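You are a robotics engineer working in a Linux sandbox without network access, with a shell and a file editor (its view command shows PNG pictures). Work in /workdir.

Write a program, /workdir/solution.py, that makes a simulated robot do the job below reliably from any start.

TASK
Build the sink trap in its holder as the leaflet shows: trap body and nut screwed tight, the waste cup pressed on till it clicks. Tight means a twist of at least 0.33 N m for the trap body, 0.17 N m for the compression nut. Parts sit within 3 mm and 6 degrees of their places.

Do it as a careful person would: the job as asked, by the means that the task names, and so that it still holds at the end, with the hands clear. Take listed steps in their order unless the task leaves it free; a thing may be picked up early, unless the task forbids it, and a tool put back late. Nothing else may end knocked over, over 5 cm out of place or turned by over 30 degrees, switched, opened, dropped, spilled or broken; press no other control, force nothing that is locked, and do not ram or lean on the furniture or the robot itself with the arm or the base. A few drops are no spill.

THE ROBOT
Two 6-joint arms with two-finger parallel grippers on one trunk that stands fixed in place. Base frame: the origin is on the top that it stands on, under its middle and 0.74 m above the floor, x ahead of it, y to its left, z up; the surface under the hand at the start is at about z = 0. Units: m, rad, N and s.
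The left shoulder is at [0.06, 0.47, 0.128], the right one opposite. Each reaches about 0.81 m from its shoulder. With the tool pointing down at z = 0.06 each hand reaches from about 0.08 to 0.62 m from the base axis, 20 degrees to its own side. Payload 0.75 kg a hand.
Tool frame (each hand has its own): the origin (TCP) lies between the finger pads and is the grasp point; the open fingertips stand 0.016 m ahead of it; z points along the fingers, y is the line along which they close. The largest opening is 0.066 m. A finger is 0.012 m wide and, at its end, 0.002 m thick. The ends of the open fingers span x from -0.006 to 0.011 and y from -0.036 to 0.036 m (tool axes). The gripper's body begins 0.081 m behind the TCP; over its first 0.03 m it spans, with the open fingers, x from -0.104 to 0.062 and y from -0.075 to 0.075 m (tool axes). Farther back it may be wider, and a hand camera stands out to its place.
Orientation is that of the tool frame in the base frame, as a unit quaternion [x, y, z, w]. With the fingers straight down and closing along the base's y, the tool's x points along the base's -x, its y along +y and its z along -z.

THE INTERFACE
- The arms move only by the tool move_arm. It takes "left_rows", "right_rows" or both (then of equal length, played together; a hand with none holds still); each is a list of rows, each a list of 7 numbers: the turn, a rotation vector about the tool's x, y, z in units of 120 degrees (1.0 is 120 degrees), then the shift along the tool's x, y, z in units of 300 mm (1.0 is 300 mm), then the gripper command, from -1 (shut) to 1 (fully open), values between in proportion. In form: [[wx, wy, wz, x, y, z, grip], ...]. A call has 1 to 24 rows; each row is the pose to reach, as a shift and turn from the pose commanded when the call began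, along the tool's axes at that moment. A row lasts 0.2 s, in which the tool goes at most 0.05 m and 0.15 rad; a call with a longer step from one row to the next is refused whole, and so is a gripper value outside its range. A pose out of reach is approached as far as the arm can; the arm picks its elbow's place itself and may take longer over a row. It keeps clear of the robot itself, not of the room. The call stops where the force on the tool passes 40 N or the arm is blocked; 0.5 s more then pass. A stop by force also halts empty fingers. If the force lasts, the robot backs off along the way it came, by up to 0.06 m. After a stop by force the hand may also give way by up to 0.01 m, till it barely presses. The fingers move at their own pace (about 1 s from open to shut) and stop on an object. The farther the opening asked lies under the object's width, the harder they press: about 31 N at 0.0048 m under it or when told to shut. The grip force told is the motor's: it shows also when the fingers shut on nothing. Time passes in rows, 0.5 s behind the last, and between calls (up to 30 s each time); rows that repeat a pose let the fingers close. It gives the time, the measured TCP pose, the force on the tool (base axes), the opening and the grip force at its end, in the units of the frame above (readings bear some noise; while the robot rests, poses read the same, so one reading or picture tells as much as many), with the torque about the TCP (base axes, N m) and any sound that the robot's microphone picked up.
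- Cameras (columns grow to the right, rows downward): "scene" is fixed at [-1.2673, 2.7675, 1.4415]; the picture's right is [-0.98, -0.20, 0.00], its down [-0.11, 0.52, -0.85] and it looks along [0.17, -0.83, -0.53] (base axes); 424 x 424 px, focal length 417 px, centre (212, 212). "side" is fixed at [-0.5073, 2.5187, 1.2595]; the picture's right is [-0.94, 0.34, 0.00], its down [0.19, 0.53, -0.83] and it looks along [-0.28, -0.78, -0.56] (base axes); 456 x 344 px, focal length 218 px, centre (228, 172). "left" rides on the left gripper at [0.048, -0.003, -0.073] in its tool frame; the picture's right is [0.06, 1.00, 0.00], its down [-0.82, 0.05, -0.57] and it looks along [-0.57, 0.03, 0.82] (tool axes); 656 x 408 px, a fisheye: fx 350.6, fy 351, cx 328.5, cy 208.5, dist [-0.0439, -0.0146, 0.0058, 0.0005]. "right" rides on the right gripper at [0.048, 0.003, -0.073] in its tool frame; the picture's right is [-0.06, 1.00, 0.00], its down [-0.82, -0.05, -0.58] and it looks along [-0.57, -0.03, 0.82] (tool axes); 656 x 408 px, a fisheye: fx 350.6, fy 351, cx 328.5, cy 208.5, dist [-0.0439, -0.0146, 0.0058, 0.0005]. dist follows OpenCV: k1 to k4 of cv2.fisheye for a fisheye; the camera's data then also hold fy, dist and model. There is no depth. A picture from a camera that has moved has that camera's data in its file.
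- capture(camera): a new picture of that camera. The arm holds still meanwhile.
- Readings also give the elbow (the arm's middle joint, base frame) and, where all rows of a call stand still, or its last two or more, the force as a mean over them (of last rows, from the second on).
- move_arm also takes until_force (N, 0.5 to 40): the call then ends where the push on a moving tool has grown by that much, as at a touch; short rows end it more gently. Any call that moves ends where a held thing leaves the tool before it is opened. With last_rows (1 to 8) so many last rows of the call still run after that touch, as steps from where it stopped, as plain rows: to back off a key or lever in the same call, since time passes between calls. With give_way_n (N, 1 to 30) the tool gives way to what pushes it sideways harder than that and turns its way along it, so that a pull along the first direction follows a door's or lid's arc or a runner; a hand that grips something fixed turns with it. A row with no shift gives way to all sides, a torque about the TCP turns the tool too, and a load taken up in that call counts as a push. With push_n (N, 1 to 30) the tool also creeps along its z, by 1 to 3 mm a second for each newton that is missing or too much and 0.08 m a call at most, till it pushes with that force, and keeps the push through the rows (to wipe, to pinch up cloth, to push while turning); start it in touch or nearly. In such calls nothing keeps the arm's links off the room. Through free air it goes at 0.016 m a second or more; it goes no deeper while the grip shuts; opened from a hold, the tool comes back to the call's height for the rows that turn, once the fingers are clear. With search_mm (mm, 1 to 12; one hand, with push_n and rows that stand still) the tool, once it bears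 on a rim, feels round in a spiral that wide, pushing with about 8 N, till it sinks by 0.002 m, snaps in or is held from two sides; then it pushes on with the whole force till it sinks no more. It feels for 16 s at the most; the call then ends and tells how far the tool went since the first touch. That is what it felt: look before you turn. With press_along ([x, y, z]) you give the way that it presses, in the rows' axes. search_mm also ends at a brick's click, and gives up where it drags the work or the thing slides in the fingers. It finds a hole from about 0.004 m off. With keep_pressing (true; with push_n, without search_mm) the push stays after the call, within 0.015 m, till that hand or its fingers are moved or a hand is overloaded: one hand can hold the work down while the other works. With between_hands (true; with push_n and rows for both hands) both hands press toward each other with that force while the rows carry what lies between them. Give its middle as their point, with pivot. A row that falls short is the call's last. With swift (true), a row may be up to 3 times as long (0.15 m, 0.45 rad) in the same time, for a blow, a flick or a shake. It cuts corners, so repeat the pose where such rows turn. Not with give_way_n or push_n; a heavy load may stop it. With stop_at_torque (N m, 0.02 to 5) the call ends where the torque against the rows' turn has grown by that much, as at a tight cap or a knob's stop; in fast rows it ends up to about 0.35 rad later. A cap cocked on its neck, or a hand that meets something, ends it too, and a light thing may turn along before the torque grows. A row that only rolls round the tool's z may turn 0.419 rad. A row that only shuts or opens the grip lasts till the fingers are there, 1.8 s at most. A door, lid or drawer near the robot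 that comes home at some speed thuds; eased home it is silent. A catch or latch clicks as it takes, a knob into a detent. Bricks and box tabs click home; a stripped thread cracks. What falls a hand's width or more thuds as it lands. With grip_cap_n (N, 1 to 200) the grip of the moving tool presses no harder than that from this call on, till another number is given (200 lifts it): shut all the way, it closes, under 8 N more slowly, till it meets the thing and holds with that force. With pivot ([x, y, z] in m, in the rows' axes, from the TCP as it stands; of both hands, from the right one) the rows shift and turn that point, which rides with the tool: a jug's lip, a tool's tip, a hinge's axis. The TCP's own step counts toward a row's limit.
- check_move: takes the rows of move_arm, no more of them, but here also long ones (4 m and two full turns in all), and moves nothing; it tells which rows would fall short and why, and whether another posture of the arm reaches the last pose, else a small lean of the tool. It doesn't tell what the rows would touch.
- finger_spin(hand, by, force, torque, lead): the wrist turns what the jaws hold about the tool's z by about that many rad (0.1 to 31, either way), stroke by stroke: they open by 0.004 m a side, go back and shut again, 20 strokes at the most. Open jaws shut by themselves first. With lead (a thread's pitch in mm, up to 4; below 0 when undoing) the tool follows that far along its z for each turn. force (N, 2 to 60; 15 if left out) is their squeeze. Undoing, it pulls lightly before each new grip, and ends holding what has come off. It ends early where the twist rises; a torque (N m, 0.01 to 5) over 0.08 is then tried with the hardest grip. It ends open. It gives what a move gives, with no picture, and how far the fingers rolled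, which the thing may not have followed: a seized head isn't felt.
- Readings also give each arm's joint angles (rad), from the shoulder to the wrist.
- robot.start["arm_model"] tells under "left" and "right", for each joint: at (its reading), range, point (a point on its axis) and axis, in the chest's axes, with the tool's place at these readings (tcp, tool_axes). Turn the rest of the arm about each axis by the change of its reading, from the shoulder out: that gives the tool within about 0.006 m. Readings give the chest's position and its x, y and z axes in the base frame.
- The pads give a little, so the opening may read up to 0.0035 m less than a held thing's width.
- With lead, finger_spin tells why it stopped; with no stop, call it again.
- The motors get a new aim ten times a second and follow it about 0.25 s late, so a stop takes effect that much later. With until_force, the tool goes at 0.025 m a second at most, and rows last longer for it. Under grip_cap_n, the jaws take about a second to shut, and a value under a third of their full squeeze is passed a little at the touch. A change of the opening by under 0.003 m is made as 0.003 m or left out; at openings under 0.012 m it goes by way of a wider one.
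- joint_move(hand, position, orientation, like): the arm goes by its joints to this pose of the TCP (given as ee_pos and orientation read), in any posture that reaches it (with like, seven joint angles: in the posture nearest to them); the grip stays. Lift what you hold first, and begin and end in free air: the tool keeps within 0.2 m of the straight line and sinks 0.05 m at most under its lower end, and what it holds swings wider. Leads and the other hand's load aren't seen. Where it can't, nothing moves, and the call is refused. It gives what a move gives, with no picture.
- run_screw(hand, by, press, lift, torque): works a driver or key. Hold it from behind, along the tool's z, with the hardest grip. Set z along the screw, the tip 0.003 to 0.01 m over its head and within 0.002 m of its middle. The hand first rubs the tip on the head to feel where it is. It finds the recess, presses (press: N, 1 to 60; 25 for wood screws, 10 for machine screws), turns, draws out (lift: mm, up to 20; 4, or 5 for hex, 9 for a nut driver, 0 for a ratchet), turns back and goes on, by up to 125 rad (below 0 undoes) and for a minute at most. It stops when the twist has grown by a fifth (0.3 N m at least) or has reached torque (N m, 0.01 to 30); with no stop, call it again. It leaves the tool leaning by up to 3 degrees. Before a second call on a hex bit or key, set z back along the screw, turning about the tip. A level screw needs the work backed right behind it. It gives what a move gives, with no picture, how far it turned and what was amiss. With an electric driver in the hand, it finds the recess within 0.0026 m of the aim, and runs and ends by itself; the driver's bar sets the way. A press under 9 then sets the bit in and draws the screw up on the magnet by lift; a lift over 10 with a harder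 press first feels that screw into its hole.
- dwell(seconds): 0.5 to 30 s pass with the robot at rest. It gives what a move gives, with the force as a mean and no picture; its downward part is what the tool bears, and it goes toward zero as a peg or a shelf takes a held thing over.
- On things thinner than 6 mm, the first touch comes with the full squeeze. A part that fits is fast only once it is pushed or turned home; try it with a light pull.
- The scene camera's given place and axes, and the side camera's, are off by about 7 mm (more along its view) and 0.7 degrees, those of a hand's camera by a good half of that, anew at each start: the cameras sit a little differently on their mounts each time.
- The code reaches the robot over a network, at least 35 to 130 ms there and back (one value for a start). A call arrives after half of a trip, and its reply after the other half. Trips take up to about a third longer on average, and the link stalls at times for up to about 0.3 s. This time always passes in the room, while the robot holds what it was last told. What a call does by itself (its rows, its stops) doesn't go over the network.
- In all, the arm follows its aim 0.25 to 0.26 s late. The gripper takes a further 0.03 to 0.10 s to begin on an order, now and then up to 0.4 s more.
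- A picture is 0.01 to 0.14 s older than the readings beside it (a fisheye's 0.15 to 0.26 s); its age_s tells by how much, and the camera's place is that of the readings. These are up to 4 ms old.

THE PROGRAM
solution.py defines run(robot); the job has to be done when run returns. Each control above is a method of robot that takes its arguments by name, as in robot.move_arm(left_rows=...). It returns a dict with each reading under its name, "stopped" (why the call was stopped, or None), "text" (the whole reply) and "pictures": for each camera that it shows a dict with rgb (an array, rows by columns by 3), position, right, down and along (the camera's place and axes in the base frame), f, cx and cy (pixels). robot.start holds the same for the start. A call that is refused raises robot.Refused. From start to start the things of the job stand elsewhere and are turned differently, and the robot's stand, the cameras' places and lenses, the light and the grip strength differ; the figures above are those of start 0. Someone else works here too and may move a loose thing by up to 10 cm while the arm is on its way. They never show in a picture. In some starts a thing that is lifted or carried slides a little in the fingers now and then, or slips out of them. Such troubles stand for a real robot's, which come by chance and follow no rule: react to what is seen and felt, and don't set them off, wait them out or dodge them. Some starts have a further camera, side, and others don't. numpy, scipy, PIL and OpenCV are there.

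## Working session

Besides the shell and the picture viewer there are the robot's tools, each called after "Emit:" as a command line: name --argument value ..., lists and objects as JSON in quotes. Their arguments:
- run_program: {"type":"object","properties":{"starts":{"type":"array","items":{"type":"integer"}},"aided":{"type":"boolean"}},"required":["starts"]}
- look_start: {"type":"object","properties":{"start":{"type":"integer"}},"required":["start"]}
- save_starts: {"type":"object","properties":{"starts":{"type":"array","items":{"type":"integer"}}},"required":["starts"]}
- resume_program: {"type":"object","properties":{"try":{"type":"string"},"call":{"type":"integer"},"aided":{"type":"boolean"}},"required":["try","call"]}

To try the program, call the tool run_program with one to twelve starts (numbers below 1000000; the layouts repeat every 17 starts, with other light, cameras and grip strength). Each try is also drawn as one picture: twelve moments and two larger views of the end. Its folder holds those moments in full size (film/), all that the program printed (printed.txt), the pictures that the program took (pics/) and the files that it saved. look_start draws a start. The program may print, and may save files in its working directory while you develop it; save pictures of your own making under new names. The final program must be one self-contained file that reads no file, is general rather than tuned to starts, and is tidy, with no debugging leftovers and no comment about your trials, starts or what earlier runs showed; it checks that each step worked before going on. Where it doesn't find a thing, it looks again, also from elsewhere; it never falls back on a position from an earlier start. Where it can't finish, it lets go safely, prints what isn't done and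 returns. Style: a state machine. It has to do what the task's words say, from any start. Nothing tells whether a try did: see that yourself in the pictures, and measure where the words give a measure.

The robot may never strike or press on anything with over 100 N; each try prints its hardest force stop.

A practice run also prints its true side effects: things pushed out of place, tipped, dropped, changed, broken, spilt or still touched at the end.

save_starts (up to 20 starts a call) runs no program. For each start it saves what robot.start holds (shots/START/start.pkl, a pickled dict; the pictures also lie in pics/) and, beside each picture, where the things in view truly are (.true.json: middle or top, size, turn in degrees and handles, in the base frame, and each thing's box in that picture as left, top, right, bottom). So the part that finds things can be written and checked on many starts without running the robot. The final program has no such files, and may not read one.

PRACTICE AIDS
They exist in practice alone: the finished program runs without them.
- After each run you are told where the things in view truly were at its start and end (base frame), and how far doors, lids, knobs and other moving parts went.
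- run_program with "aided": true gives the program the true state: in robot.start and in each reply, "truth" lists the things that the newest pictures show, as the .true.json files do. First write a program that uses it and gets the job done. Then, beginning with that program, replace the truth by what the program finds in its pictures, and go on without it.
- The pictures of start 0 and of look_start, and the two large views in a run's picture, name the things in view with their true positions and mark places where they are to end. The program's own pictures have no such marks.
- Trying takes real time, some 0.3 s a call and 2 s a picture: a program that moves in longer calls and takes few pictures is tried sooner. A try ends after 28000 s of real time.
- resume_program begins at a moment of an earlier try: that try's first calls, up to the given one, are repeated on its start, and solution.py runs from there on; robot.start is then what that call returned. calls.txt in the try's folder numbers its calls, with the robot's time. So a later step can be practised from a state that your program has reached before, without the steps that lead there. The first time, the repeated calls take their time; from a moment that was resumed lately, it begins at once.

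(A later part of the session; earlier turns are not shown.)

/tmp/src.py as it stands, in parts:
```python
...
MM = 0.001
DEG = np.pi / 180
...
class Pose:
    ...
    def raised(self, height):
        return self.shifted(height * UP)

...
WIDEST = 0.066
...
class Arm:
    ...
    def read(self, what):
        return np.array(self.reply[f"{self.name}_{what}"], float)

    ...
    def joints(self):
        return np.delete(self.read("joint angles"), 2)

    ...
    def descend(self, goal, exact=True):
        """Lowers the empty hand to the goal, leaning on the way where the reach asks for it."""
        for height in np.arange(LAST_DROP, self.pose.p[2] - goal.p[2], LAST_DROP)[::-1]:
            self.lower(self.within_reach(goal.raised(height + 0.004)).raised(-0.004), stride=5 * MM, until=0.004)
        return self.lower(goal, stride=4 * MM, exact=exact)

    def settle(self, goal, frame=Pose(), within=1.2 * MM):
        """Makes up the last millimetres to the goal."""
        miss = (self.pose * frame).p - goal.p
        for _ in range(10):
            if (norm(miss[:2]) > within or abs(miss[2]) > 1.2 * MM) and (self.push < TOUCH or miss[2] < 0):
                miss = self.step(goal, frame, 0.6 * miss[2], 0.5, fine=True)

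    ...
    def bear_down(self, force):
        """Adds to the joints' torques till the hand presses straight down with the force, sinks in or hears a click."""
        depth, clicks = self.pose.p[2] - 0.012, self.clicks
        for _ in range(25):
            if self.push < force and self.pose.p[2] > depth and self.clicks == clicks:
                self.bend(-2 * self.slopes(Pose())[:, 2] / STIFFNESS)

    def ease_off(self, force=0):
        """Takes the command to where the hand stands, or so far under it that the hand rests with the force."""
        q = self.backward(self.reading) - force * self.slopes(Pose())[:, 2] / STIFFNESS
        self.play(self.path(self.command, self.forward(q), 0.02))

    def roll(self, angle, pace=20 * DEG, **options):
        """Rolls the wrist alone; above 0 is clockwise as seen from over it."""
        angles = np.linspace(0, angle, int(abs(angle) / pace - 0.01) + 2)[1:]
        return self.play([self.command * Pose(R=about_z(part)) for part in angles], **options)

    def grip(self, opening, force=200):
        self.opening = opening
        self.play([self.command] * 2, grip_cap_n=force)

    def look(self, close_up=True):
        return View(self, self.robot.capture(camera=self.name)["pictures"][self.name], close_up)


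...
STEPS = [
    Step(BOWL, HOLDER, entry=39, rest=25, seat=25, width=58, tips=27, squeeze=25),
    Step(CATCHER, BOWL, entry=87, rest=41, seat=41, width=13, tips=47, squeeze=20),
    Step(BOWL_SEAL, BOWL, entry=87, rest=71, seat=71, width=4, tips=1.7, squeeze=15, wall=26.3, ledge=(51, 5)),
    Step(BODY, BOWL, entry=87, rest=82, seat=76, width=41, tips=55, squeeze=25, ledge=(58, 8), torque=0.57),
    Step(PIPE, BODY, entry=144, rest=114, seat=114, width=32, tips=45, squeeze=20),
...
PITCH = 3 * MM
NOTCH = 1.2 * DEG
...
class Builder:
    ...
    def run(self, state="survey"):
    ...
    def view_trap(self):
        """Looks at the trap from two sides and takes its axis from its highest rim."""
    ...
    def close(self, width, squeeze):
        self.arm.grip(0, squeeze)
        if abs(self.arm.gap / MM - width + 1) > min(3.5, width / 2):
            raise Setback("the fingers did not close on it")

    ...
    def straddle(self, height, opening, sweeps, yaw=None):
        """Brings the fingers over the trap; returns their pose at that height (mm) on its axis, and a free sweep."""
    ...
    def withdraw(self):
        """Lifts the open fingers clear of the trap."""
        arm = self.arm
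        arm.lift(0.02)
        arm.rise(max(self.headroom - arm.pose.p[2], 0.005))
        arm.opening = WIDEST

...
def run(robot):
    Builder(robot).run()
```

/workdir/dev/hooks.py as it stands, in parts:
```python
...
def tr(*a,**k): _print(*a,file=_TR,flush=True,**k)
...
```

```bash
cd /workdir && grep -v "^      s" runs/068_start215/trace.txt | cut -c1-400
```

```text
straddle right 0 45 61
R start q 0.0 T 7 [-80.0, -165.0, -152.0] [0.194, -0.048, 0.073] 0.057
0.1:16 0.5:26 1.4:23 2.6:33 3.2:38 3.5:56 4.4:54 5.4:62
R f1 q 5.4 T 62 [-83.0, -171.0, -156.0] [0.195, -0.049, 0.073] 0.057
5.5:31 5.1:-7 3.4:-7 0.7:-8 -0.9:-19 -1.5:-53 -6.6:-8 -9.2:-7 -11.4:-5 -14.0:-8 -16.4:-5 -18.8:-6
R back q -18.8 T -6 [-77.0, -147.0, -149.0] [0.194, -0.049, 0.073] 0.057
-18.8:12 -17.3:4 -16.6:12 -15.4:11 -14.0:10 -12.9:14 -11.8:9 -10.6:10 -9.3:11 -8.0:11 -7.0:6 -5.7:11 -4.6:13 -3.1:7 -1.9:10 -1.0:11 0.0:11 1.2:12 2.1:20 3.0:21 3.1:44 3.4:50 4.4:56 5.4:65
R f2 q 5.4 T 65 [-83.0, -171.0, -156.0] [0.194, -0.049, 0.073] 0.057
5.5:32 5.1:-8 3.1:-8 0.9:-3 -1.1:-21 -1.5:-54 -4.8:-12 -9.1:-5 -11.5:-6 -13.8:-9 -16.5:-6 -18.7:-5
R back q -18.7 T -5 [-77.0, -147.0, -149.0] [0.194, -0.049, 0.073] 0.057
R fast q 3.4 T 14 [-82.0, -169.0, -155.0] [0.194, -0.049, 0.073] 0.057
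4.1:24 4.2:35 4.4:56 5.5:59 6.6:64
R f2 q 6.6 T 64 [-83.0, -172.0, -156.0] [0.194, -0.049, 0.073] 0.057
6.6:32 6.3:-7 4.7:-11 2.1:-8 0.1:-21 -0.3:-46 -2.5:-56 -8.0:-6 -10.3:-9 -12.7:-9 -15.0:-8 -17.7:-7
R back q -17.7 T -7 [-77.0, -148.0, -149.0] [0.194, -0.049, 0.073] 0.057
R fast q 13.1 T 71 [-83.0, -176.0, -156.0] [0.194, -0.049, 0.073] 0.0572
15.2:39 17.9:44 18.9:39 20.2:43 21.1:44 22.1:50 23.0:55 23.7:57 24.6:62
R f2 q 24.6 T 62 [-83.0, -176.0, -156.0] [0.194, -0.049, 0.073] 0.0554
   view 549 [('p bowl', [0.194, -0.049], [0.025, 0.087], 0, -83.0), ('p body', [0.185, -0.05], [0.076, 0.144], 0, -175.0)]
   view 551 [('p bowl', [0.194, -0.049], [0.025, 0.087], 0, -83.0), ('p body', [0.185, -0.05], [0.076, 0.144], 0, -175.0)]
axis 0.54 524 [ 0.45  0.37 -0.24] -10
```

```bash
cd /workdir && grep -l -i "crack" runs/*/trace.txt | head -3; cat > dev/x5.py <<'EOF'

def experiment(B,rb):
    self=B
    step, foot = self.step, self.places[self.step.shape].p[2]
    pose, sweep = self.straddle(foot / MM + step.tips + 4, step.opening, (144, 96))
    arm = self.arm
    arm.descend(pose)
    for up in np.arange(0, 8.3*MM, PITCH * sweep / (2 * np.pi)):
        arm.settle(pose.raised(min(up, 6*MM)))
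        arm.roll(sweep)
        self.close(step.width, 18)
        arm.ease_off(3)
        arm.roll(-sweep, pace=6 * DEG)
        tr('stroke', (arm.pose.p - pose.p) / MM, round(arm.joints[5] / DEG), arm.push, arm.read("wrist_torque")[2], arm.gap)
        arm.opening = step.opening
        arm.ease_off()
        arm.grip(step.opening)
        arm.look()
    self.withdraw()
    B.snug=B.fastened=False
    B.run('inspect')
EOF
./mk.py from=066_start215:408_3tighten exp=dev/x5.py stop=4locate
```

```text
resume /workdir/runs/066_start215/ck/408_3tighten.pkl
```

Emit:
resume_program --try "066_start215" --call 408 --aided true

```text
start 215: the program ran to its end; ended at 809 s after 217 calls; force stops 0; side effects: none; picture: runs/069_start215/film.png
truly, at the start (base frame, m): trap holder middle [0.194, -0.049, 0.02], turned -80.0 degrees; trap bowl middle [0.339, 0.263, 0.035], turned -92.0 degrees; sediment catcher middle [0.335, 0.143, 0.034], turned -92.0 degrees; bowl seal middle [0.25, 0.146, 0.015], turned -92.0 degrees; inlet pipe middle [0.334, -0.234, 0.041], turned -89.0 degrees; pipe seal middle [0.249, -0.235, 0.016], turned -89.0 degrees; thrust ring middle [0.169, -0.237, 0.015], turned -89.0 degrees; strainer basket middle [0.258, -0.345, 0.02], turned -89.0 degrees; trap body middle [0.184, 0.265, 0.038], turned 23.0 degrees; compression nut middle [0.173, -0.378, 0.018], turned -41.0 degrees; waste cup middle [0.336, -0.344, 0.024], turned -89.0 degrees; sink trap leaflet middle [0.55, -0.108, 0.133], turned -95.0 degrees; grey parts tray middle [0.262, 0.206, 0.008], turned -92.0 degrees; black parts tray middle [0.255, -0.3, 0.008], turned -89.0 degrees
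truly, at the end (base frame, m): trap holder middle [0.194, -0.049, 0.02], turned -80.0 degrees; trap bowl middle [0.194, -0.049, 0.056], turned -83.0 degrees; bowl seal middle [0.194, -0.049, 0.074], turned -155.0 degrees; inlet pipe middle [0.334, -0.234, 0.041], turned -89.0 degrees; pipe seal middle [0.249, -0.235, 0.016], turned -89.0 degrees; thrust ring middle [0.169, -0.237, 0.015], turned -89.0 degrees; trap body middle [0.195, -0.059, 0.11], turned -85.0 degrees; grey parts tray middle [0.262, 0.206, 0.008], turned -92.0 degrees; black parts tray middle [0.255, -0.3, 0.008], turned -89.0 degrees; sink trap leaflet middle [0.55, -0.108, 0.133], turned -95.0 degrees
END 4locate 625
```

```bash
cd /workdir && d=$(ls -d runs/* | tail -1); echo $d; grep -v "^      s" $d/trace.txt | sed 's/tighten 0 0 //' | cut -c1-160 | tr '\n' ';' | cut -c1-5000
```

```text
runs/069_start215
straddle right 0 144 -7;stroke [ 0.75 -1.16  0.16] -7 5.0 -0.1 0.0392;   view 427 [('p bowl', [0.194, -0.049], [0.025, 0.087], 0, -77.0), ('p body', [0.203, -0.053], [0.077, 0.145], 0, -23.0)];stroke [-0.68  0.76  3.03] -6 5.3 -0.1 0.0394;   view 436 [('p bowl', [0.195, -0.049], [0.025, 0.087], 0, -78.0), ('p body', [0.19, -0.041], [0.078, 0.146], 0, 121.0)];stroke [-0.78  0.37  4.15] -6 5.4 -0.12 0.0392;   view 443 [('p bowl', [0.194, -0.049], [0.025, 0.087], 0, -78.0), ('p body', [0.192, -0.059], [0.079, 0.147], 0, -99.0)];stroke [ 0.03 -0.64  4.05] -6 7.2 -0.05 0.0394;   view 450 [('p bowl', [0.195, -0.049], [0.025, 0.087], 0, -77.0), ('p body', [0.202, -0.043], [0.08, 0.148], 0, 42.0)];stroke [-0.37 -0.94  4.54] -5 6.1 -0.11 0.0392;   view 457 [('p bowl', [0.194, -0.049], [0.025, 0.087], 0, -77.0), ('p body', [0.185, -0.05], [0.081, 0.149], 0, -175.0)];stroke [-0.27 -0.15  5.86] -6 7.2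 -0.08 0.0397;   view 466 [('p bowl', [0.194, -0.049], [0.025, 0.087], 0, -77.0), ('p body', [0.203, -0.054], [0.082, 0.15], 0, -31.0)];stroke [-0.66 -0.85  5.84] -6 1.8 -0.03 0.0402;   view 473 [('p bowl', [0.194, -0.049], [0.025, 0.087], 0, -77.0), ('p body', [0.191, -0.04], [0.082, 0.15], 0, 112.0)];== 3inspect call 486 t 626.7;   view 488 [('p bowl', [0.194, -0.049], [0.025, 0.087], 0, -77.0), ('p body', [0.191, -0.04], [0.082, 0.15], 0, 112.0)];   view 490 [('p bowl', [0.194, -0.049], [0.025, 0.087], 0, -77.0), ('p body', [0.191, -0.04], [0.082, 0.15], 0, 112.0)];axis 0.54 476 [ 0.3  -0.09  6.08] -24;inspect 0.53 476 [0.   0.01 5.75] 113;== 3screw call 490 t 631.6;straddle right 0 144 -7;stroke [ 0.54 -1.06 -3.14] 136 9.4 0.03 0.0402;stroke [ 0.33 -0.96 -0.63] 136 10.4 0.1 0.0402;stroke [-0.27 -0.55 -1.23] 136 4.5 0.01 0.0392;stroke [ 0.03 -0.94 -0.82] 136 6.7 0.06 0.0394;stroke [ 0.02 -0.94 -0.72] 136 5.3 0.11 0.0402;stroke [-0.18 -1.43 -1.07] 136 2.6 0.06 0.0402;   #549 move_arm: stopped in row 12 (right hand): the torque grew by the amount asked; the commanded pose is now the measured one;stroke [-0.19 -0.63 -0.14] 50 -0.1 0.0 0.0392;== 3inspect call 562 t 748.9;   view 564 [('p bowl', [0.194, -0.049], [0.025, 0.087], 0, -80.0), ('p body', [0.196, -0.059], [0.076, 0.144], 0, -77.0)];   view 566 [('p bowl', [0.194, -0.049], [0.025, 0.087], 0, -80.0), ('p body', [0.196, -0.059], [0.076, 0.144], 0, -77.0)];axis 0.53 545 [-0.58  0.29 -6.22] -10;inspect 0.53 545 [-0.01 -0.01 -0.5 ] -77;== 3tighten call 566 t 754.2;straddle right 0 45 -26;hard 32.9 0.057 [ 0.08  0.05 -0.78];5/11;9/11;15/7;30/6;38/6;46/7;50/6;48/6;53/5;60/7;59/9;turned [ 0.98 -0.25 -0.98 -8.12] 0.057 [3.  2.7 9.8];== 3inspect call 621 t 803.8;   view 623 [('p bowl', [0.194, -0.049], [0.025, 0.087], 0, -83.0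), ('p body', [0.195, -0.059], [0.076, 0.144], 0, -85.0)];   view 625 [('p bowl', [0.194, -0.049], [0.025, 0.087], 0, -83.0), ('p body', [0.195, -0.059], [0.076, 0.144], 0, -85.0)];axis 0.54 540 [ 0.63 -0.06  0.12] -8;inspect 0.54 540 [ 0.    0.02 -0.4 ] -85;== 4locate call 625 t 808.9;
```

```bash
cd /workdir && ls runs/066_start215/ck | grep 2locate; cat > dev/x5.py <<'EOF'

def experiment(B,rb):
    STEPS[3].torque=.8; STEPS[7].torque=.6
    del STEPS[8:]; del STEPS[5:7]; del STEPS[2]
    B.run('locate')
EOF
./mk.py from=066_start215:2locate exp=dev/x5.py
```

```text
192_2locate.pkl
resume /workdir/runs/066_start215/ck/192_2locate.pkl
```

Emit:
resume_program --try "066_start215" --call 192 --aided true

```text
start 215: the program ran to its end; ended at 952 s after 643 calls; force stops 0; side effects: none; picture: runs/070_start215/film.png
truly, at the start (base frame, m): trap holder middle [0.194, -0.049, 0.02], turned -80.0 degrees; trap bowl middle [0.339, 0.263, 0.035], turned -92.0 degrees; sediment catcher middle [0.335, 0.143, 0.034], turned -92.0 degrees; bowl seal middle [0.25, 0.146, 0.015], turned -92.0 degrees; inlet pipe middle [0.334, -0.234, 0.041], turned -89.0 degrees; pipe seal middle [0.249, -0.235, 0.016], turned -89.0 degrees; thrust ring middle [0.169, -0.237, 0.015], turned -89.0 degrees; strainer basket middle [0.258, -0.345, 0.02], turned -89.0 degrees; trap body middle [0.184, 0.265, 0.038], turned 23.0 degrees; compression nut middle [0.173, -0.378, 0.018], turned -41.0 degrees; waste cup middle [0.336, -0.344, 0.024], turned -89.0 degrees; sink trap leaflet middle [0.55, -0.108, 0.133], turned -95.0 degrees; grey parts tray middle [0.262, 0.206, 0.008], turned -92.0 degrees; black parts tray middle [0.255, -0.3, 0.008], turned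 -89.0 degrees
truly, at the end (base frame, m): trap holder middle [0.194, -0.049, 0.02], turned -80.0 degrees; trap bowl middle [0.194, -0.049, 0.056], turned -83.0 degrees; bowl seal middle [0.25, 0.146, 0.015], turned -92.0 degrees; inlet pipe middle [0.194, -0.049, 0.15], turned -101.0 degrees; pipe seal middle [0.249, -0.235, 0.016], turned -89.0 degrees; thrust ring middle [0.169, -0.237, 0.015], turned -89.0 degrees; strainer basket middle [0.258, -0.345, 0.02], turned -89.0 degrees; trap body middle [0.185, -0.05, 0.11], turned -176.0 degrees; compression nut middle [0.194, -0.049, 0.147], turned 157.0 degrees; waste cup middle [0.336, -0.344, 0.024], turned -89.0 degrees; black parts tray middle [0.255, -0.3, 0.008], turned -89.0 degrees; grey parts tray middle [0.262, 0.206, 0.008], turned -92.0 degrees; yellow t-shirt middle [0.348, -0.625, 0.036], its own corners (two of the hem, then the upper outer ends) [[0.313, -0.57, 0.006], [0.327, -0.609, 0.006], [0.299, -0.704, 0.009], [0.441, -0.588, 0.005]], the middle of its top edge [0.394, -0.705, 0.013], 25% lying open; washing basket middle [0.36, -0.618, 0.038], turned -180.0 degrees; sink trap leaflet middle [0.55, -0.108, 0.133], turned -95.0 degrees
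END 5finish 835
```

```bash
cd /workdir && d=$(ls -d runs/* | tail -1); echo $d; awk '/^==/{f=($2~/inspect|screw|tighten/)} f' $d/trace.txt | grep -v "^      s\|^axis\|^straddle" | sed 's/tighten 0 0 //; s/\[[-0-9., ]*\], //g' | cut -c1-100 | tr '\n' ';' | cut -c1-4500
```

```text
runs/070_start215
== 2inspect call 245 t 299.8;   view 247 [('p bowl', 0, -79.0), ('p body', 0, 8.0)];   view 249 [('p bowl', 0, -79.0), ('p body', 0, 8.0)];inspect 0.55 484 [-0.   -0.    5.84] 10;== 2screw call 249 t 304.2;   view 252 [('p bowl', 0, -79.0), ('p body', 0, 8.0)];   view 254 [('p bowl', 0, -79.0), ('p body', 0, 8.0)];stroke [ 0.78 -1.65 -2.03] 136 9.2 0.1 0.0392;stroke [ 0.37 -1.44 -1.44] 136 9.4 0.07 0.0397;stroke [ 0.37 -1.32 -0.75] 136 8.2 0.06 0.0402;stroke [ 1.77  0.06 -1.05] 136 6.9 0.13 0.0402;stroke [ 0.96 -0.52 -0.07] 136 10.5 0.1 0.0392;stroke [-0.15 -0.6  -1.36] 136 7.5 0.08 0.0394;   #319 move_arm: stopped in row 6 (right hand): the torque grew by the amount asked; the commanded ;stroke [ 0.05 -0.12 -0.29] 17 0.5 0.01 0.0402;== 2inspect call 332 t 436.0;   view 334 [('p bowl', 0, -79.0), ('p body', 0, -154.0)];   view 336 [('p bowl', 0, -79.0), ('p body', 0, -154.0)];inspect 0.55 522 [ 0.    0.   -0.25] -153;== 2tighten call 336 t 440.7;hard 33.5 0.057 [ 0.5  -0.45 -0.99];9/13;16/13;21/11;31/14;28/11;33/11;36/11;37/12;38/14;38/11;44/12;47/11;44/14;45/12;49/11;48/11;51/12;51/11;51/15;53/11;56/11;67/16;75/11;74/11;71/11;60/11;56/8;38/9;41/10;38/9;45/8;49/10;61/11;65/10;72/10;78/8;turned [ -1.02  -1.33  -4.11 -37.35] 0.0554 [0.7 1.6 8.7];trap body, tighten: it is not tight yet;== 2inspect call 422 t 515.9;   view 424 [('p bowl', 0, -83.0), ('p body', 0, -175.0)];   view 426 [('p bowl', 0, -83.0), ('p body', 0, -175.0)];inspect 0.55 523 [-0.    0.01 -0.48] -174;== 2screw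 call 426 t 522.4;   #445 move_arm: stopped in row 3 (right hand): the torque grew by the amount asked; the commanded ;stroke [ 0.17  0.36 -1.48] -3 -2.4 0.01 0.0394;== 2inspect call 459 t 554.2;   view 461 [('p bowl', 0, -80.0), ('p body', 0, -173.0)];   view 463 [('p bowl', 0, -80.0), ('p body', 0, -173.0)];inspect 0.5 516 [-0.    0.   -0.47] -171;== 2tighten call 463 t 559.8;hard 32.4 0.057 [-0.16 -0.65 -0.64];8/11;18/12;21/13;26/11;40/11;61/11;68/12;76/9;72/9;72/12;34/9;43/12;40/11;44/12;47/12;40/11;56/12;65/9;66/9;66/6;82/9;81/9;turned [ -2.69  -0.72  -3.43 -19.91] 0.0554 [1.  2.8 9.9];== 2inspect call 529 t 619.1;   view 531 [('p bowl', 0, -83.0), ('p body', 0, -176.0)];   view 533 [('p bowl', 0, -83.0), ('p body', 0, -176.0)];inspect 0.53 522 [ 0.    0.   -0.31] -174;== 3inspect call 598 t 689.8;   view 600 [('t pipe', 0, -102.0), ('p body', 0, -175.0)];   view 602 [('t pipe', 0, -102.0), ('p body', 0, -175.0)];inspect 0.62 170 [ 0.01  0.04 -0.94] -15;== 4inspect call 683 t 764.2;   view 685 [('t pipe', 0, -100.0), ('on nut', 0, -22.0)];   view 687 [('t pipe', 0, -100.0), ('on nut', 0, -22.0)];inspect 0.61 180 [-0.26 -0.02  4.58] 17;== 4screw call 687 t 769.0;stroke [ 0.74 -1.68 -1.28] 136 5.2 0.06 0.05;stroke [-0.07 -1.06 -1.48] 136 7.5 0.09 0.0505;stroke [ 0.93 -0.47 -1.1 ] 136 5.7 0.02 0.0516;stroke [ 0.43 -0.36 -1.02] 136 7.2 0.08 0.0513;stroke [ 0.63 -0.25 -1.35] 136 6.7 0.04 0.0505;stroke [-0.28  0.63 -0.17] 136 4.0 0.03 0.0502;   #754 move_arm: stopped in row 5 (right hand): the torque grew by the amount asked; the commanded ;stroke [-0.07  0.53 -0.2 ] 14 1.3 -0.02 0.0513;== 4inspect call 768 t 890.2;   view 770 [('t pipe', 0, -99.0), ('on nut', 0, 177.0)];   view 772 [('t pipe', 0, -99.0), ('on nut', 0, 177.0)];inspect 0.6 180 [ 0.27 -0.31 -1.01] 17;== 4tighten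 call 772 t 894.9;hard 33.0 0.0505 [ 0.62 -0.63 -0.82];5/4;10/8;15/3;19/5;24/3;23/3;23/3;28/2;26/3;27/9;34/1;33/7;35/1;34/8;40/1;36/7;35/7;36/1;36/7;52/8;64/0;66/1;turned [ -0.08  -1.43  -1.01 -20.75] 0.0505 [-0.3 -4.   1.4];== 4inspect call 830 t 944.0;   view 832 [('t pipe', 0, -101.0), ('on nut', 0, 157.0)];   view 834 [('t pipe', 0, -101.0), ('on nut', 0, 157.0)];inspect 0.61 179 [ 0.04 -0.18 -2.  ] 17;
```

```bash
cd /workdir && ls runs/066_start213/ck | grep "_3"; cat > dev/x5.py <<'EOF'

def experiment(B,rb):
    step, place = B.step, B.places[B.step.shape]
    pose, sweep = B.straddle(step.seat + 8, WIDEST, (45, 30), place.yaw)
    arm=B.arm
    arm.descend(pose); B.close(58,200); arm.bear_down(11)
    q0=arm.joints[5]
    def rep():
        rb.capture(camera=arm.name); T={x['name']:x for x in rb.truth}
        return '[%s]'%','.join('%d'%T[n]['yaw'] if n in T else '-' for n in('trap bowl','trap body','bowl seal'))
    def go(way,n,lim):
        L=[]
        for i in range(n):
            arm.roll(way*NOTCH); t=arm.read('wrist_torque')[2]; L.append('%.1f:%d'%((arm.joints[5]-q0)/DEG*arm.sense,100*t))
            if i%3==2 or t>lim: L.append(rep())
            if t>lim: break
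        tr('R',' '.join(L))
    tr('R',rep())
    go(1,30,.6); go(-1,42,9); go(1,60,.6); go(1,14,9)
    arm.ease_off(); arm.grip(WIDEST); B.withdraw()
    B.view_trap()
    tr('R',[x for x in rb.truth if x['name']=='trap body'])
EOF
./mk.py from=066_start213:3tighten exp=dev/x5.py; grep -A3 "== 3inspect" runs/066_start213/trace.txt | grep view | cut -c1-150
```

```text
273_3locate.pkl
279_3pick.pkl
297_3carry.pkl
299_3align.pkl
300_3insert.pkl
316_3release.pkl
327_3inspect.pkl
331_3screw.pkl
407_3inspect.pkl
411_3tighten.pkl
469_3inspect.pkl
resume /workdir/runs/066_start213/ck/411_3tighten.pkl
   view 329 [('p bowl', [0.32, 0.064], [0.025, 0.087], 0, 137.0), ('p body', [0.31, 0.064], [0.082, 0.15], 0, -180.0)]
   view 331 [('p bowl', [0.32, 0.064], [0.025, 0.087], 0, 137.0), ('p body', [0.31, 0.064], [0.082, 0.15], 0, -180.0)]
   view 409 [('p bowl', [0.32, 0.064], [0.025, 0.087], 0, 139.0), ('p body', [0.33, 0.064], [0.076, 0.144], 0, -3.0)]
   view 411 [('p bowl', [0.32, 0.064], [0.025, 0.087], 0, 139.0), ('p body', [0.33, 0.064], [0.076, 0.144], 0, -3.0)]
   view 471 [('p bowl', [0.32, 0.064], [0.025, 0.087], 0, 134.0), ('p body', [0.33, 0.063], [0.076, 0.144], 0, -11.0)]
   view 473 [('p bowl', [0.32, 0.064], [0.025, 0.087], 0, 134.0), ('p body', [0.33, 0.063], [0.076, 0.144], 0, -11.0)]
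```

Emit:
resume_program --try "066_start213" --call 411 --aided true

```text
start 213: the program ran to its end; ended at 727 s after 195 calls; force stops 0; side effects: none; picture: runs/071_start213/film.png
truly, at the start (base frame, m): trap holder middle [0.32, 0.064, 0.02], turned 77.0 degrees; trap bowl middle [0.394, 0.376, 0.035], turned -93.0 degrees; sediment catcher middle [0.388, 0.256, 0.034], turned -93.0 degrees; bowl seal middle [0.303, 0.26, 0.015], turned -93.0 degrees; inlet pipe middle [0.401, -0.134, 0.041], turned -83.0 degrees; pipe seal middle [0.317, -0.144, 0.016], turned -83.0 degrees; thrust ring middle [0.237, -0.153, 0.015], turned -83.0 degrees; strainer basket middle [0.337, -0.252, 0.02], turned -83.0 degrees; trap body middle [0.258, 0.489, 0.034], turned -115.0 degrees; compression nut middle [0.114, -0.243, 0.014], turned -162.0 degrees; waste cup middle [0.414, -0.243, 0.024], turned -83.0 degrees; grey parts tray middle [0.316, 0.319, 0.008], turned -93.0 degrees; black parts tray middle [0.33, -0.208, 0.008], turned -83.0 degrees; sink trap leaflet middle [0.605, 0.055, 0.133], turned -87.0 degrees
truly, at the end (base frame, m): trap holder middle [0.32, 0.065, 0.02], turned 77.0 degrees; trap bowl middle [0.32, 0.065, 0.056], turned 134.0 degrees; bowl seal middle [0.319, 0.064, 0.073], turned -135.0 degrees; inlet pipe middle [0.401, -0.134, 0.041], turned -83.0 degrees; pipe seal middle [0.317, -0.144, 0.016], turned -83.0 degrees; thrust ring middle [0.237, -0.153, 0.015], turned -83.0 degrees; strainer basket middle [0.337, -0.252, 0.02], turned -83.0 degrees; trap body middle [0.33, 0.063, 0.11], turned -13.0 degrees; compression nut middle [0.114, -0.243, 0.014], turned -162.0 degrees; waste cup middle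 [0.414, -0.243, 0.024], turned -83.0 degrees; yellow t-shirt middle [0.398, -0.526, 0.036], its own corners (two of the hem, then the upper outer ends) [[0.362, -0.47, 0.006], [0.377, -0.509, 0.006], [0.348, -0.604, 0.009], [0.491, -0.488, 0.005]], the middle of its top edge [0.443, -0.605, 0.013], 25% lying open; washing basket middle [0.41, -0.518, 0.038], turned 180.0 degrees; black parts tray middle [0.33, -0.208, 0.008], turned -83.0 degrees; grey parts tray middle [0.316, 0.32, 0.008], turned -93.0 degrees; sink trap leaflet middle [0.605, 0.055, 0.133], turned -87.0 degrees
END  606
```

```bash
cd /workdir && d=$(ls -d runs/* | tail -1); echo $d; grep -v "^      s" $d/trace.txt | cut -c1-1100
```

```text
runs/071_start213
straddle left 0 45 57
R [138,-3,-129]
R 0.7:3 1.2:18 2.1:19 [136,-5,-131] 3.0:28 4.2:24 4.7:34 [134,-8,-134] 5.7:42 6.2:47 7.5:56 [134,-10,-134] 8.1:66 [134,-11,-134]
R 8.2:40 8.1:28 8.0:9 [134,-11,-134] 7.3:-10 6.3:-5 5.3:-8 [137,-8,-131] 4.7:-16 3.8:-28 3.3:-31 [139,-6,-130] 2.2:-34 1.2:-42 0.8:-50 [141,-4,-127] -0.5:-46 -2.6:-37 -4.3:-28 [141,1,-127] -6.1:-20 -7.4:-19 -8.8:-12 [140,6,-127] -9.9:-9 -11.1:-11 -12.6:-11 [140,10,-127] -13.7:-8 -15.1:-4 -16.3:-9 [140,13,-127] -17.4:-12 -18.6:-13 -20.0:-9 [140,17,-127] -21.0:-6 -21.9:-11 -23.3:-9 [140,20,-127] -24.4:-10 -25.8:-6 -27.0:-8 [140,24,-127] -28.2:-7 -29.6:-9 -30.4:-11 [140,27,-128] -31.5:-9 -32.6:-9 -34.2:-10 [140,31,-128] -35.3:-13 -36.5:-12 -37.7:-13 [140,35,-128]
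R -37.6:0 -36.7:4 -35.3:5 [138,32,-129] -34.1:8 -33.2:5 -31.9:8 [137,29,-130] -30.6:4 -29.2:3 -28.3:10 [137,25,-130] -26.8:4 -25.7:6 -24.7:3 [137,22,-130] -23.4:4 -21.9:4 -20.9:5 [137,18,-130] -19.9:10 -18.5:5 -17.2:2 [137,14,-130] -16.2:5 -15.0:7 -13.7:1 [137,11,-130] -12.8:7 -11.5:1 -10.2:5 [137,7,-130] -9.3:8 -8.0:6 -7.0:4 [137,4,-130] -5.3:2 -4.7:16 -3.2:10 [136,0,-131] -2.4:10 -1.2:13 -0.5:24 [136,-3,-132] 1.0:17 1.9:24 2.9:25 [134,-6,-133] 3.7:30 4.5:37 5.6:42 [134,-9,-134] 6.3:47 7.1:55 8.0:56 [134,-11,-134] 8.8:67 [134,-12,-134]
R 10.0:72 10.9:71 13.6:34 [134,-12,-135] 15.2:45 16.5:41 17.8:37 [134,-12,-135] 18.7:42 20.2:43 21.4:37 [134,-13,-135] 21.8:49 22.8:52 23.9:52 [134,-13,-135] 24.4:63 25.3:67
   view 604 [('p bowl', [0.32, 0.065], [0.025, 0.087], 0, 134.0), ('p body', [0.33, 0.063], [0.076, 0.144], 0, -13.0)]
   view 606 [('p bowl', [0.32, 0.065], [0.025, 0.087], 0, 134.0), ('p body', [0.33, 0.063], [0.076, 0.144], 0, -13.0)]
axis 0.58 485 [ 0.14  0.49 -0.21] -10
R [{'name': 'trap body', 'centre': [0.33, 0.063, 0.11], 'size': [0.078, 0.058, 0.068], 'yaw': -13.0, 'tilt': 0, 'foot_top_z': [0.076, 0.144]}]
```

```bash
cd /workdir && ./mk.py
```

```text
(no output)
```

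Emit:
run_program --starts '[220,221,222,223,224,225,226,227]' --aided true

```text
start 220: the program ran to its end; ended at 1343 s after 1153 calls; force stops 0; side effects: none; picture: runs/072_start220/film.png
truly, at the start (base frame, m): trap holder middle [0.277, -0.029, 0.02], turned 152.0 degrees; trap bowl middle [0.424, 0.288, 0.035], turned -91.0 degrees; sediment catcher middle [0.421, 0.168, 0.034], turned -91.0 degrees; bowl seal middle [0.336, 0.17, 0.015], turned -91.0 degrees; inlet pipe middle [0.384, -0.253, 0.041], turned -97.0 degrees; pipe seal middle [0.299, -0.242, 0.016], turned -97.0 degrees; thrust ring middle [0.22, -0.232, 0.015], turned -97.0 degrees; strainer basket middle [0.293, -0.352, 0.02], turned -97.0 degrees; trap body middle [0.289, 0.38, 0.034], turned -81.0 degrees; compression nut middle [0.216, -0.343, 0.018], turned -97.0 degrees; waste cup middle [0.37, -0.362, 0.024], turned -97.0 degrees; black parts tray middle [0.296, -0.307, 0.008], turned -97.0 degrees; grey parts tray middle [0.347, 0.23, 0.008], turned -91.0 degrees; sink trap leaflet middle [0.604, -0.017, 0.133], turned -87.0 degrees; yellow t-shirt middle [0.398, -0.626, 0.036], its own corners (two of the hem, then the upper outer ends) [[0.362, -0.57, 0.006], [0.377, -0.609, 0.006], [0.348, -0.704, 0.009], [0.491, -0.588, 0.005]], the middle of its top edge [0.443, -0.705, 0.013], 25% lying open; washing basket middle [0.41, -0.618, 0.038], turned 180.0 degrees
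truly, at the end (base frame, m): trap holder middle [0.277, -0.029, 0.02], turned 152.0 degrees; trap bowl middle [0.277, -0.029, 0.056], turned -91.0 degrees; bowl seal middle [0.277, -0.029, 0.074], turned -142.0 degrees; inlet pipe middle [0.278, -0.029, 0.15], turned -111.0 degrees; thrust ring middle [0.277, -0.029, 0.155], turned -42.0 degrees; strainer basket middle [0.277, -0.03, 0.208], turned -14.0 degrees; trap body middle [0.283, -0.021, 0.11], turned 53.0 degrees; compression nut middle [0.277, -0.029, 0.147], turned -177.0 degrees; waste cup middle [0.278, -0.029, 0.191], turned -112.0 degrees; black parts tray middle [0.296, -0.307, 0.008], turned -97.0 degrees; grey parts tray middle [0.347, 0.23, 0.008], turned -91.0 degrees; yellow t-shirt middle [0.398, -0.626, 0.036], its own corners (two of the hem, then the upper outer ends) [[0.362, -0.57, 0.006], [0.377, -0.609, 0.006], [0.348, -0.704, 0.009], [0.491, -0.588, 0.005]], the middle of its top edge [0.443, -0.705, 0.013], 25% lying open; washing basket middle [0.41, -0.618, 0.038], turned 180.0 degrees; label feeder middle [0.256, -0.39, -0.245], turned -90.0 degrees
truly, parts that move: mailer front wall turns from 90 (shut) to 0 (open) degrees: 0 at the start, 0 to 0 on the way, 0 at the end
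END 10finish 1153

start 221: the program ran to its end; ended at 1461 s after 1208 calls; force stops 0; side effects: none; picture: runs/072_start221/film.png
truly, at the start (base frame, m): trap holder middle [0.346, 0.06, 0.02], turned 132.0 degrees; trap bowl middle [0.364, 0.399, 0.035], turned -82.0 degrees; sediment catcher middle [0.382, 0.281, 0.034], turned -82.0 degrees; bowl seal middle [0.298, 0.268, 0.015], turned -82.0 degrees; inlet pipe middle [0.385, -0.15, 0.041], turned -90.0 degrees; pipe seal middle [0.3, -0.15, 0.016], turned -90.0 degrees; thrust ring middle [0.22, -0.15, 0.015], turned -90.0 degrees; strainer basket middle [0.307, -0.26, 0.02], turned -90.0 degrees; trap body middle [0.249, 0.405, 0.038], turned 146.0 degrees; compression nut middle [0.23, -0.26, 0.018], turned -90.0 degrees; waste cup middle [0.385, -0.26, 0.024], turned -90.0 degrees; black parts tray middle [0.305, -0.215, 0.008], turned -90.0 degrees; grey parts tray middle [0.299, 0.329, 0.008], turned -82.0 degrees; sink trap leaflet middle [0.598, 0.106, 0.133], turned -94.0 degrees
truly, at the end (base frame, m): trap holder middle [0.346, 0.06, 0.02], turned 131.0 degrees; trap bowl middle [0.346, 0.06, 0.056], turned -111.0 degrees; sediment catcher middle [0.345, 0.059, 0.071], turned -46.0 degrees; bowl seal middle [0.345, 0.06, 0.073], turned -132.0 degrees; inlet pipe middle [0.345, 0.06, 0.15], turned -80.0 degrees; strainer basket middle [0.345, 0.06, 0.208], turned -23.0 degrees; trap body middle [0.347, 0.05, 0.11], turned -82.0 degrees; compression nut middle [0.346, 0.06, 0.147], turned 137.0 degrees; waste cup middle [0.345, 0.06, 0.191], turned -32.0 degrees; grey parts tray middle [0.299, 0.329, 0.008], turned -82.0 degrees; yellow t-shirt middle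 [0.398, -0.526, 0.036], its own corners (two of the hem, then the upper outer ends) [[0.362, -0.47, 0.006], [0.377, -0.509, 0.006], [0.348, -0.604, 0.009], [0.491, -0.488, 0.005]], the middle of its top edge [0.443, -0.605, 0.013], 25% lying open; black parts tray middle [0.305, -0.215, 0.008], turned -90.0 degrees; washing basket middle [0.41, -0.518, 0.038], turned 180.0 degrees; sink trap leaflet middle [0.598, 0.106, 0.133], turned -94.0 degrees
END 10finish 1208

start 222: the program ran to its end; ended at 1359 s after 1119 calls; force stops 0; side effects: none; picture: runs/072_start222/film.png
truly, at the start (base frame, m): trap holder middle [0.288, -0.024, 0.02], turned -105.0 degrees; trap bowl middle [0.337, 0.299, 0.035], turned -89.0 degrees; sediment catcher middle [0.34, 0.179, 0.034], turned -89.0 degrees; bowl seal middle [0.255, 0.176, 0.015], turned -89.0 degrees; inlet pipe middle [0.328, -0.262, 0.041], turned -88.0 degrees; pipe seal middle [0.243, -0.265, 0.016], turned -88.0 degrees; thrust ring middle [0.163, -0.267, 0.015], turned -88.0 degrees; strainer basket middle [0.254, -0.374, 0.02], turned -88.0 degrees; trap body middle [0.205, 0.382, 0.034], turned -59.0 degrees; compression nut middle [0.163, -0.365, 0.018], turned -77.0 degrees; waste cup middle [0.331, -0.372, 0.024], turned -88.0 degrees; sink trap leaflet middle [0.541, 0.075, 0.133], turned -97.0 degrees; black parts tray middle [0.25, -0.329, 0.008], turned -88.0 degrees; grey parts tray middle [0.263, 0.237, 0.008], turned -89.0 degrees; washing basket middle [0.36, -0.618, 0.038], turned 180.0 degrees; yellow t-shirt middle [0.348, -0.626, 0.036], its own corners (two of the hem, then the upper outer ends) [[0.312, -0.57, 0.006], [0.327, -0.609, 0.006], [0.298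, -0.704, 0.009], [0.441, -0.588, 0.005]], the middle of its top edge [0.393, -0.705, 0.013], 25% lying open
truly, at the end (base frame, m): trap holder middle [0.288, -0.024, 0.02], turned -105.0 degrees; trap bowl middle [0.288, -0.024, 0.056], turned -48.0 degrees; bowl seal middle [0.288, -0.024, 0.073], turned -141.0 degrees; pipe seal middle [0.289, -0.024, 0.148], turned -42.0 degrees; thrust ring middle [0.288, -0.024, 0.154], turned -46.0 degrees; strainer basket middle [0.288, -0.024, 0.208], turned -9.0 degrees; trap body middle [0.298, -0.024, 0.11], turned 5.0 degrees; compression nut middle [0.288, -0.024, 0.147], turned 103.0 degrees; waste cup middle [0.288, -0.024, 0.191], turned -3.0 degrees; black parts tray middle [0.25, -0.329, 0.008], turned -88.0 degrees; grey parts tray middle [0.263, 0.237, 0.008], turned -89.0 degrees; yellow t-shirt middle [0.348, -0.626, 0.036], its own corners (two of the hem, then the upper outer ends) [[0.312, -0.57, 0.006], [0.327, -0.609, 0.006], [0.298, -0.704, 0.009], [0.441, -0.588, 0.005]], the middle of its top edge [0.393, -0.705, 0.013], 25% lying open; washing basket middle [0.36, -0.618, 0.038], turned 180.0 degrees; sink trap leaflet middle [0.541, 0.075, 0.133], turned -97.0 degrees
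END 10finish 1119

start 223: the program ran to its end; ended at 1350 s after 1144 calls; force stops 0; side effects: none; picture: runs/072_start223/film.png
truly, at the start (base frame, m): trap holder middle [0.412, 0.072, 0.02], turned 140.0 degrees; trap bowl middle [0.43, 0.395, 0.035], turned -90.0 degrees; sediment catcher middle [0.43, 0.275, 0.034], turned -90.0 degrees; bowl seal middle [0.345, 0.275, 0.015], turned -90.0 degrees; inlet pipe middle [0.453, -0.15, 0.041], turned -96.0 degrees; pipe seal middle [0.368, -0.141, 0.016], turned -96.0 degrees; thrust ring middle [0.289, -0.132, 0.015], turned -96.0 degrees; strainer basket middle [0.364, -0.251, 0.02], turned -96.0 degrees; trap body middle [0.326, 0.405, 0.038], turned -131.0 degrees; compression nut middle [0.26, -0.261, 0.018], turned 118.0 degrees; waste cup middle [0.441, -0.259, 0.024], turned -96.0 degrees; black parts tray middle [0.366, -0.206, 0.008], turned -96.0 degrees; grey parts tray middle [0.355, 0.335, 0.008], turned -90.0 degrees; sink trap leaflet middle [0.649, 0.003, 0.133], turned -91.0 degrees
truly, at the end (base frame, m): trap holder middle [0.412, 0.071, 0.02], turned 140.0 degrees; trap bowl middle [0.412, 0.071, 0.056], turned -163.0 degrees; bowl seal middle [0.412, 0.072, 0.073], turned -134.0 degrees; inlet pipe middle [0.412, 0.071, 0.15], turned -84.0 degrees; strainer basket middle [0.411, 0.07, 0.208], turned -45.0 degrees; trap body middle [0.422, 0.072, 0.11], turned 2.0 degrees; compression nut middle [0.412, 0.071, 0.147], turned -10.0 degrees; waste cup middle [0.412, 0.071, 0.191], turned -41.0 degrees; grey parts tray middle [0.355, 0.335, 0.008], turned -90.0 degrees; black parts tray middle [0.367, -0.206, 0.008], turned -96.0 degrees; yellow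 t-shirt middle [0.448, -0.525, 0.036], its own corners (two of the hem, then the upper outer ends) [[0.413, -0.469, 0.006], [0.427, -0.509, 0.006], [0.398, -0.604, 0.009], [0.541, -0.488, 0.005]], the middle of its top edge [0.494, -0.605, 0.013], 25% lying open; washing basket middle [0.46, -0.518, 0.038], turned -180.0 degrees
END 10finish 1144

start 224: the program ran to its end; ended at 1240 s after 1050 calls; force stops 0; side effects: none; picture: runs/072_start224/film.png
truly, at the start (base frame, m): trap holder middle [0.193, 0.081, 0.02], turned -179.0 degrees; trap bowl middle [0.353, 0.37, 0.035], turned -95.0 degrees; sediment catcher middle [0.342, 0.251, 0.034], turned -95.0 degrees; bowl seal middle [0.258, 0.258, 0.015], turned -95.0 degrees; inlet pipe middle [0.321, -0.151, 0.041], turned -87.0 degrees; pipe seal middle [0.236, -0.156, 0.016], turned -87.0 degrees; thrust ring middle [0.156, -0.161, 0.015], turned -87.0 degrees; strainer basket middle [0.25, -0.266, 0.02], turned -87.0 degrees; trap body middle [0.223, 0.355, 0.038], turned 69.0 degrees; compression nut middle [0.173, -0.27, 0.018], turned -87.0 degrees; waste cup middle [0.327, -0.261, 0.024], turned -87.0 degrees; sink trap leaflet middle [0.532, 0.103, 0.133], turned -90.0 degrees; black parts tray middle [0.245, -0.221, 0.008], turned -87.0 degrees; grey parts tray middle [0.273, 0.317, 0.008], turned -95.0 degrees; yellow t-shirt middle [0.348, -0.526, 0.036], its own corners (two of the hem, then the upper outer ends) [[0.312, -0.47, 0.006], [0.327, -0.509, 0.006], [0.298, -0.604, 0.009], [0.441, -0.488, 0.005]], the middle of its top edge [0.393, -0.605, 0.013], 25% lying open; washing basket middle [0.36, -0.518, 0.038], turned 180.0 degrees
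truly, at the end (base frame, m): trap holder middle [0.193, 0.081, 0.02], turned -179.0 degrees; trap bowl middle [0.193, 0.081, 0.056], turned -61.0 degrees; bowl seal middle [0.194, 0.08, 0.073], turned -4.0 degrees; inlet pipe middle [0.193, 0.08, 0.15], turned -63.0 degrees; strainer basket middle [0.194, 0.079, 0.208], turned -11.0 degrees; trap body middle [0.184, 0.077, 0.11], turned -157.0 degrees; compression nut middle [0.193, 0.081, 0.147], turned 170.0 degrees; waste cup middle [0.193, 0.08, 0.191], turned -1.0 degrees; grey parts tray middle [0.273, 0.317, 0.008], turned -95.0 degrees; yellow t-shirt middle [0.348, -0.526, 0.036], its own corners (two of the hem, then the upper outer ends) [[0.312, -0.47, 0.006], [0.327, -0.509, 0.006], [0.298, -0.604, 0.009], [0.441, -0.488, 0.005]], the middle of its top edge [0.393, -0.605, 0.013], 25% lying open; washing basket middle [0.36, -0.518, 0.038], turned 180.0 degrees; black parts tray middle [0.245, -0.221, 0.008], turned -87.0 degrees; sink trap leaflet middle [0.532, 0.103, 0.133], turned -90.0 degrees
END 10finish 1050

start 225: the program ran to its end; ended at 1386 s after 1188 calls; force stops 0; side effects: none; picture: runs/072_start225/film.png
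truly, at the start (base frame, m): trap holder middle [0.263, 0.003, 0.02], turned -36.0 degrees; trap bowl middle [0.397, 0.334, 0.035], turned -85.0 degrees; sediment catcher middle [0.407, 0.215, 0.034], turned -85.0 degrees; bowl seal middle [0.322, 0.207, 0.015], turned -85.0 degrees; inlet pipe middle [0.395, -0.205, 0.041], turned -87.0 degrees; pipe seal middle [0.311, -0.209, 0.016], turned -87.0 degrees; thrust ring middle [0.231, -0.213, 0.015], turned -87.0 degrees; strainer basket middle [0.323, -0.318, 0.02], turned -87.0 degrees; trap body middle [0.29, 0.444, 0.034], turned -29.0 degrees; compression nut middle [0.123, -0.327, 0.014], turned -67.0 degrees; waste cup middle [0.401, -0.314, 0.024], turned -87.0 degrees; grey parts tray middle [0.327, 0.268, 0.008], turned -85.0 degrees; sink trap leaflet middle [0.582, -0.002, 0.133], turned -90.0 degrees; black parts tray middle [0.319, -0.273, 0.008], turned -87.0 degrees
truly, at the end (base frame, m): trap holder middle [0.263, 0.003, 0.02], turned -36.0 degrees; trap bowl middle [0.263, 0.003, 0.056], turned -99.0 degrees; bowl seal middle [0.262, 0.002, 0.073], turned -137.0 degrees; inlet pipe middle [0.262, 0.002, 0.15], turned -90.0 degrees; strainer basket middle [0.262, 0.002, 0.208], turned 57.0 degrees; trap body middle [0.265, 0.012, 0.11], turned 78.0 degrees; compression nut middle [0.263, 0.003, 0.147], turned 97.0 degrees; waste cup middle [0.262, 0.002, 0.191], turned -105.0 degrees; black parts tray middle [0.319, -0.273, 0.008], turned -87.0 degrees; grey parts tray middle [0.327, 0.268, 0.008], turned -85.0 degrees; yellow t-shirt middle [0.398, -0.575, 0.036], its own corners (two of the hem, then the upper outer ends) [[0.363, -0.519, 0.006], [0.377, -0.559, 0.006], [0.348, -0.654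, 0.009], [0.491, -0.538, 0.005]], the middle of its top edge [0.444, -0.655, 0.013], 25% lying open; washing basket middle [0.41, -0.568, 0.038], turned -180.0 degrees
END 10finish 1188

start 226: the program ran to its end; ended at 1215 s after 1037 calls; force stops 0; side effects: none; picture: runs/072_start226/film.png
truly, at the start (base frame, m): trap holder middle [0.339, 0.054, 0.02], turned 135.0 degrees; trap bowl middle [0.376, 0.389, 0.035], turned -87.0 degrees; sediment catcher middle [0.383, 0.269, 0.034], turned -87.0 degrees; bowl seal middle [0.298, 0.264, 0.015], turned -87.0 degrees; inlet pipe middle [0.388, -0.15, 0.041], turned -87.0 degrees; pipe seal middle [0.303, -0.155, 0.016], turned -87.0 degrees; thrust ring middle [0.223, -0.159, 0.015], turned -87.0 degrees; strainer basket middle [0.317, -0.264, 0.02], turned -87.0 degrees; trap body middle [0.268, 0.367, 0.038], turned -149.0 degrees; compression nut middle [0.158, -0.255, 0.014], turned -154.0 degrees; waste cup middle [0.395, -0.259, 0.024], turned -87.0 degrees; black parts tray middle [0.312, -0.219, 0.008], turned -87.0 degrees; grey parts tray middle [0.304, 0.325, 0.008], turned -87.0 degrees; sink trap leaflet middle [0.584, 0.141, 0.133], turned -86.0 degrees; yellow t-shirt middle [0.398, -0.526, 0.036], its own corners (two of the hem, then the upper outer ends) [[0.362, -0.47, 0.006], [0.377, -0.509, 0.006], [0.348, -0.604, 0.009], [0.491, -0.488, 0.005]], the middle of its top edge [0.443, -0.605, 0.013], 25% lying open
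truly, at the end (base frame, m): trap holder middle [0.339, 0.054, 0.02], turned 135.0 degrees; trap bowl middle [0.339, 0.054, 0.056], turned -168.0 degrees; bowl seal middle [0.338, 0.054, 0.073], turned -136.0 degrees; inlet pipe middle [0.339, 0.055, 0.15], turned -69.0 degrees; strainer basket middle [0.338, 0.055, 0.208], turned -19.0 degrees; trap body middle [0.349, 0.052, 0.11], turned -12.0 degrees; compression nut middle [0.339, 0.054, 0.147], turned 80.0 degrees; waste cup middle [0.339, 0.055, 0.191], turned -27.0 degrees; grey parts tray middle [0.304, 0.325, 0.008], turned -87.0 degrees; black parts tray middle [0.312, -0.219, 0.008], turned -87.0 degrees; yellow t-shirt middle [0.398, -0.526, 0.036], its own corners (two of the hem, then the upper outer ends) [[0.362, -0.47, 0.006], [0.377, -0.509, 0.006], [0.348, -0.604, 0.009], [0.491, -0.488, 0.005]], the middle of its top edge [0.443, -0.605, 0.013], 25% lying open; washing basket middle [0.41, -0.518, 0.038], turned 180.0 degrees; sink trap leaflet middle [0.584, 0.141, 0.133], turned -86.0 degrees
END 10finish 1037

start 227: the program ran to its end; ended at 1388 s after 1199 calls; force stops 0; side effects: none; picture: runs/072_start227/film.png
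truly, at the start (base frame, m): trap holder middle [0.259, 0.074, 0.02], turned -24.0 degrees; trap bowl middle [0.37, 0.404, 0.035], turned -89.0 degrees; sediment catcher middle [0.371, 0.284, 0.034], turned -89.0 degrees; bowl seal middle [0.286, 0.283, 0.015], turned -89.0 degrees; inlet pipe middle [0.39, -0.148, 0.041], turned -84.0 degrees; pipe seal middle [0.306, -0.156, 0.016], turned -84.0 degrees; thrust ring middle [0.226, -0.164, 0.015], turned -84.0 degrees; strainer basket middle [0.324, -0.265, 0.02], turned -84.0 degrees; trap body middle [0.221, 0.411, 0.038], turned 18.0 degrees; compression nut middle [0.101, -0.311, 0.014], turned 93.0 degrees; waste cup middle [0.402, -0.257, 0.024], turned -84.0 degrees; black parts tray middle [0.317, -0.22, 0.008], turned -84.0 degrees; grey parts tray middle [0.296, 0.343, 0.008], turned -89.0 degrees; sink trap leaflet middle [0.597, 0.119, 0.133], turned -95.0 degrees; yellow t-shirt middle [0.398, -0.526, 0.036], its own corners (two of the hem, then the upper outer ends) [[0.362, -0.47, 0.006], [0.377, -0.509, 0.006], [0.348, -0.604, 0.009], [0.491, -0.488, 0.005]], the middle of its top edge [0.443, -0.605, 0.013], 25% lying open; washing basket middle [0.41, -0.518, 0.038], turned 180.0 degrees
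truly, at the end (base frame, m): trap holder middle [0.259, 0.073, 0.02], turned -24.0 degrees; trap bowl middle [0.259, 0.074, 0.056], turned -147.0 degrees; inlet pipe middle [0.259, 0.073, 0.15], turned -60.0 degrees; trap body middle [0.251, 0.079, 0.11], turned 147.0 degrees; compression nut middle [0.259, 0.074, 0.147], turned -97.0 degrees; waste cup middle [0.259, 0.073, 0.191], turned -16.0 degrees; grey parts tray middle [0.296, 0.343, 0.008], turned -90.0 degrees; yellow t-shirt middle [0.398, -0.526, 0.036], its own corners (two of the hem, then the upper outer ends) [[0.362, -0.47, 0.006], [0.377, -0.509, 0.006], [0.348, -0.604, 0.009], [0.491, -0.488, 0.005]], the middle of its top edge [0.443, -0.605, 0.013], 25% lying open; black parts tray middle [0.318, -0.22, 0.008], turned -84.0 degrees; washing basket middle [0.41, -0.518, 0.038], turned 180.0 degrees; sink trap leaflet middle [0.597, 0.119, 0.133], turned -95.0 degrees
END 10finish 1199
```

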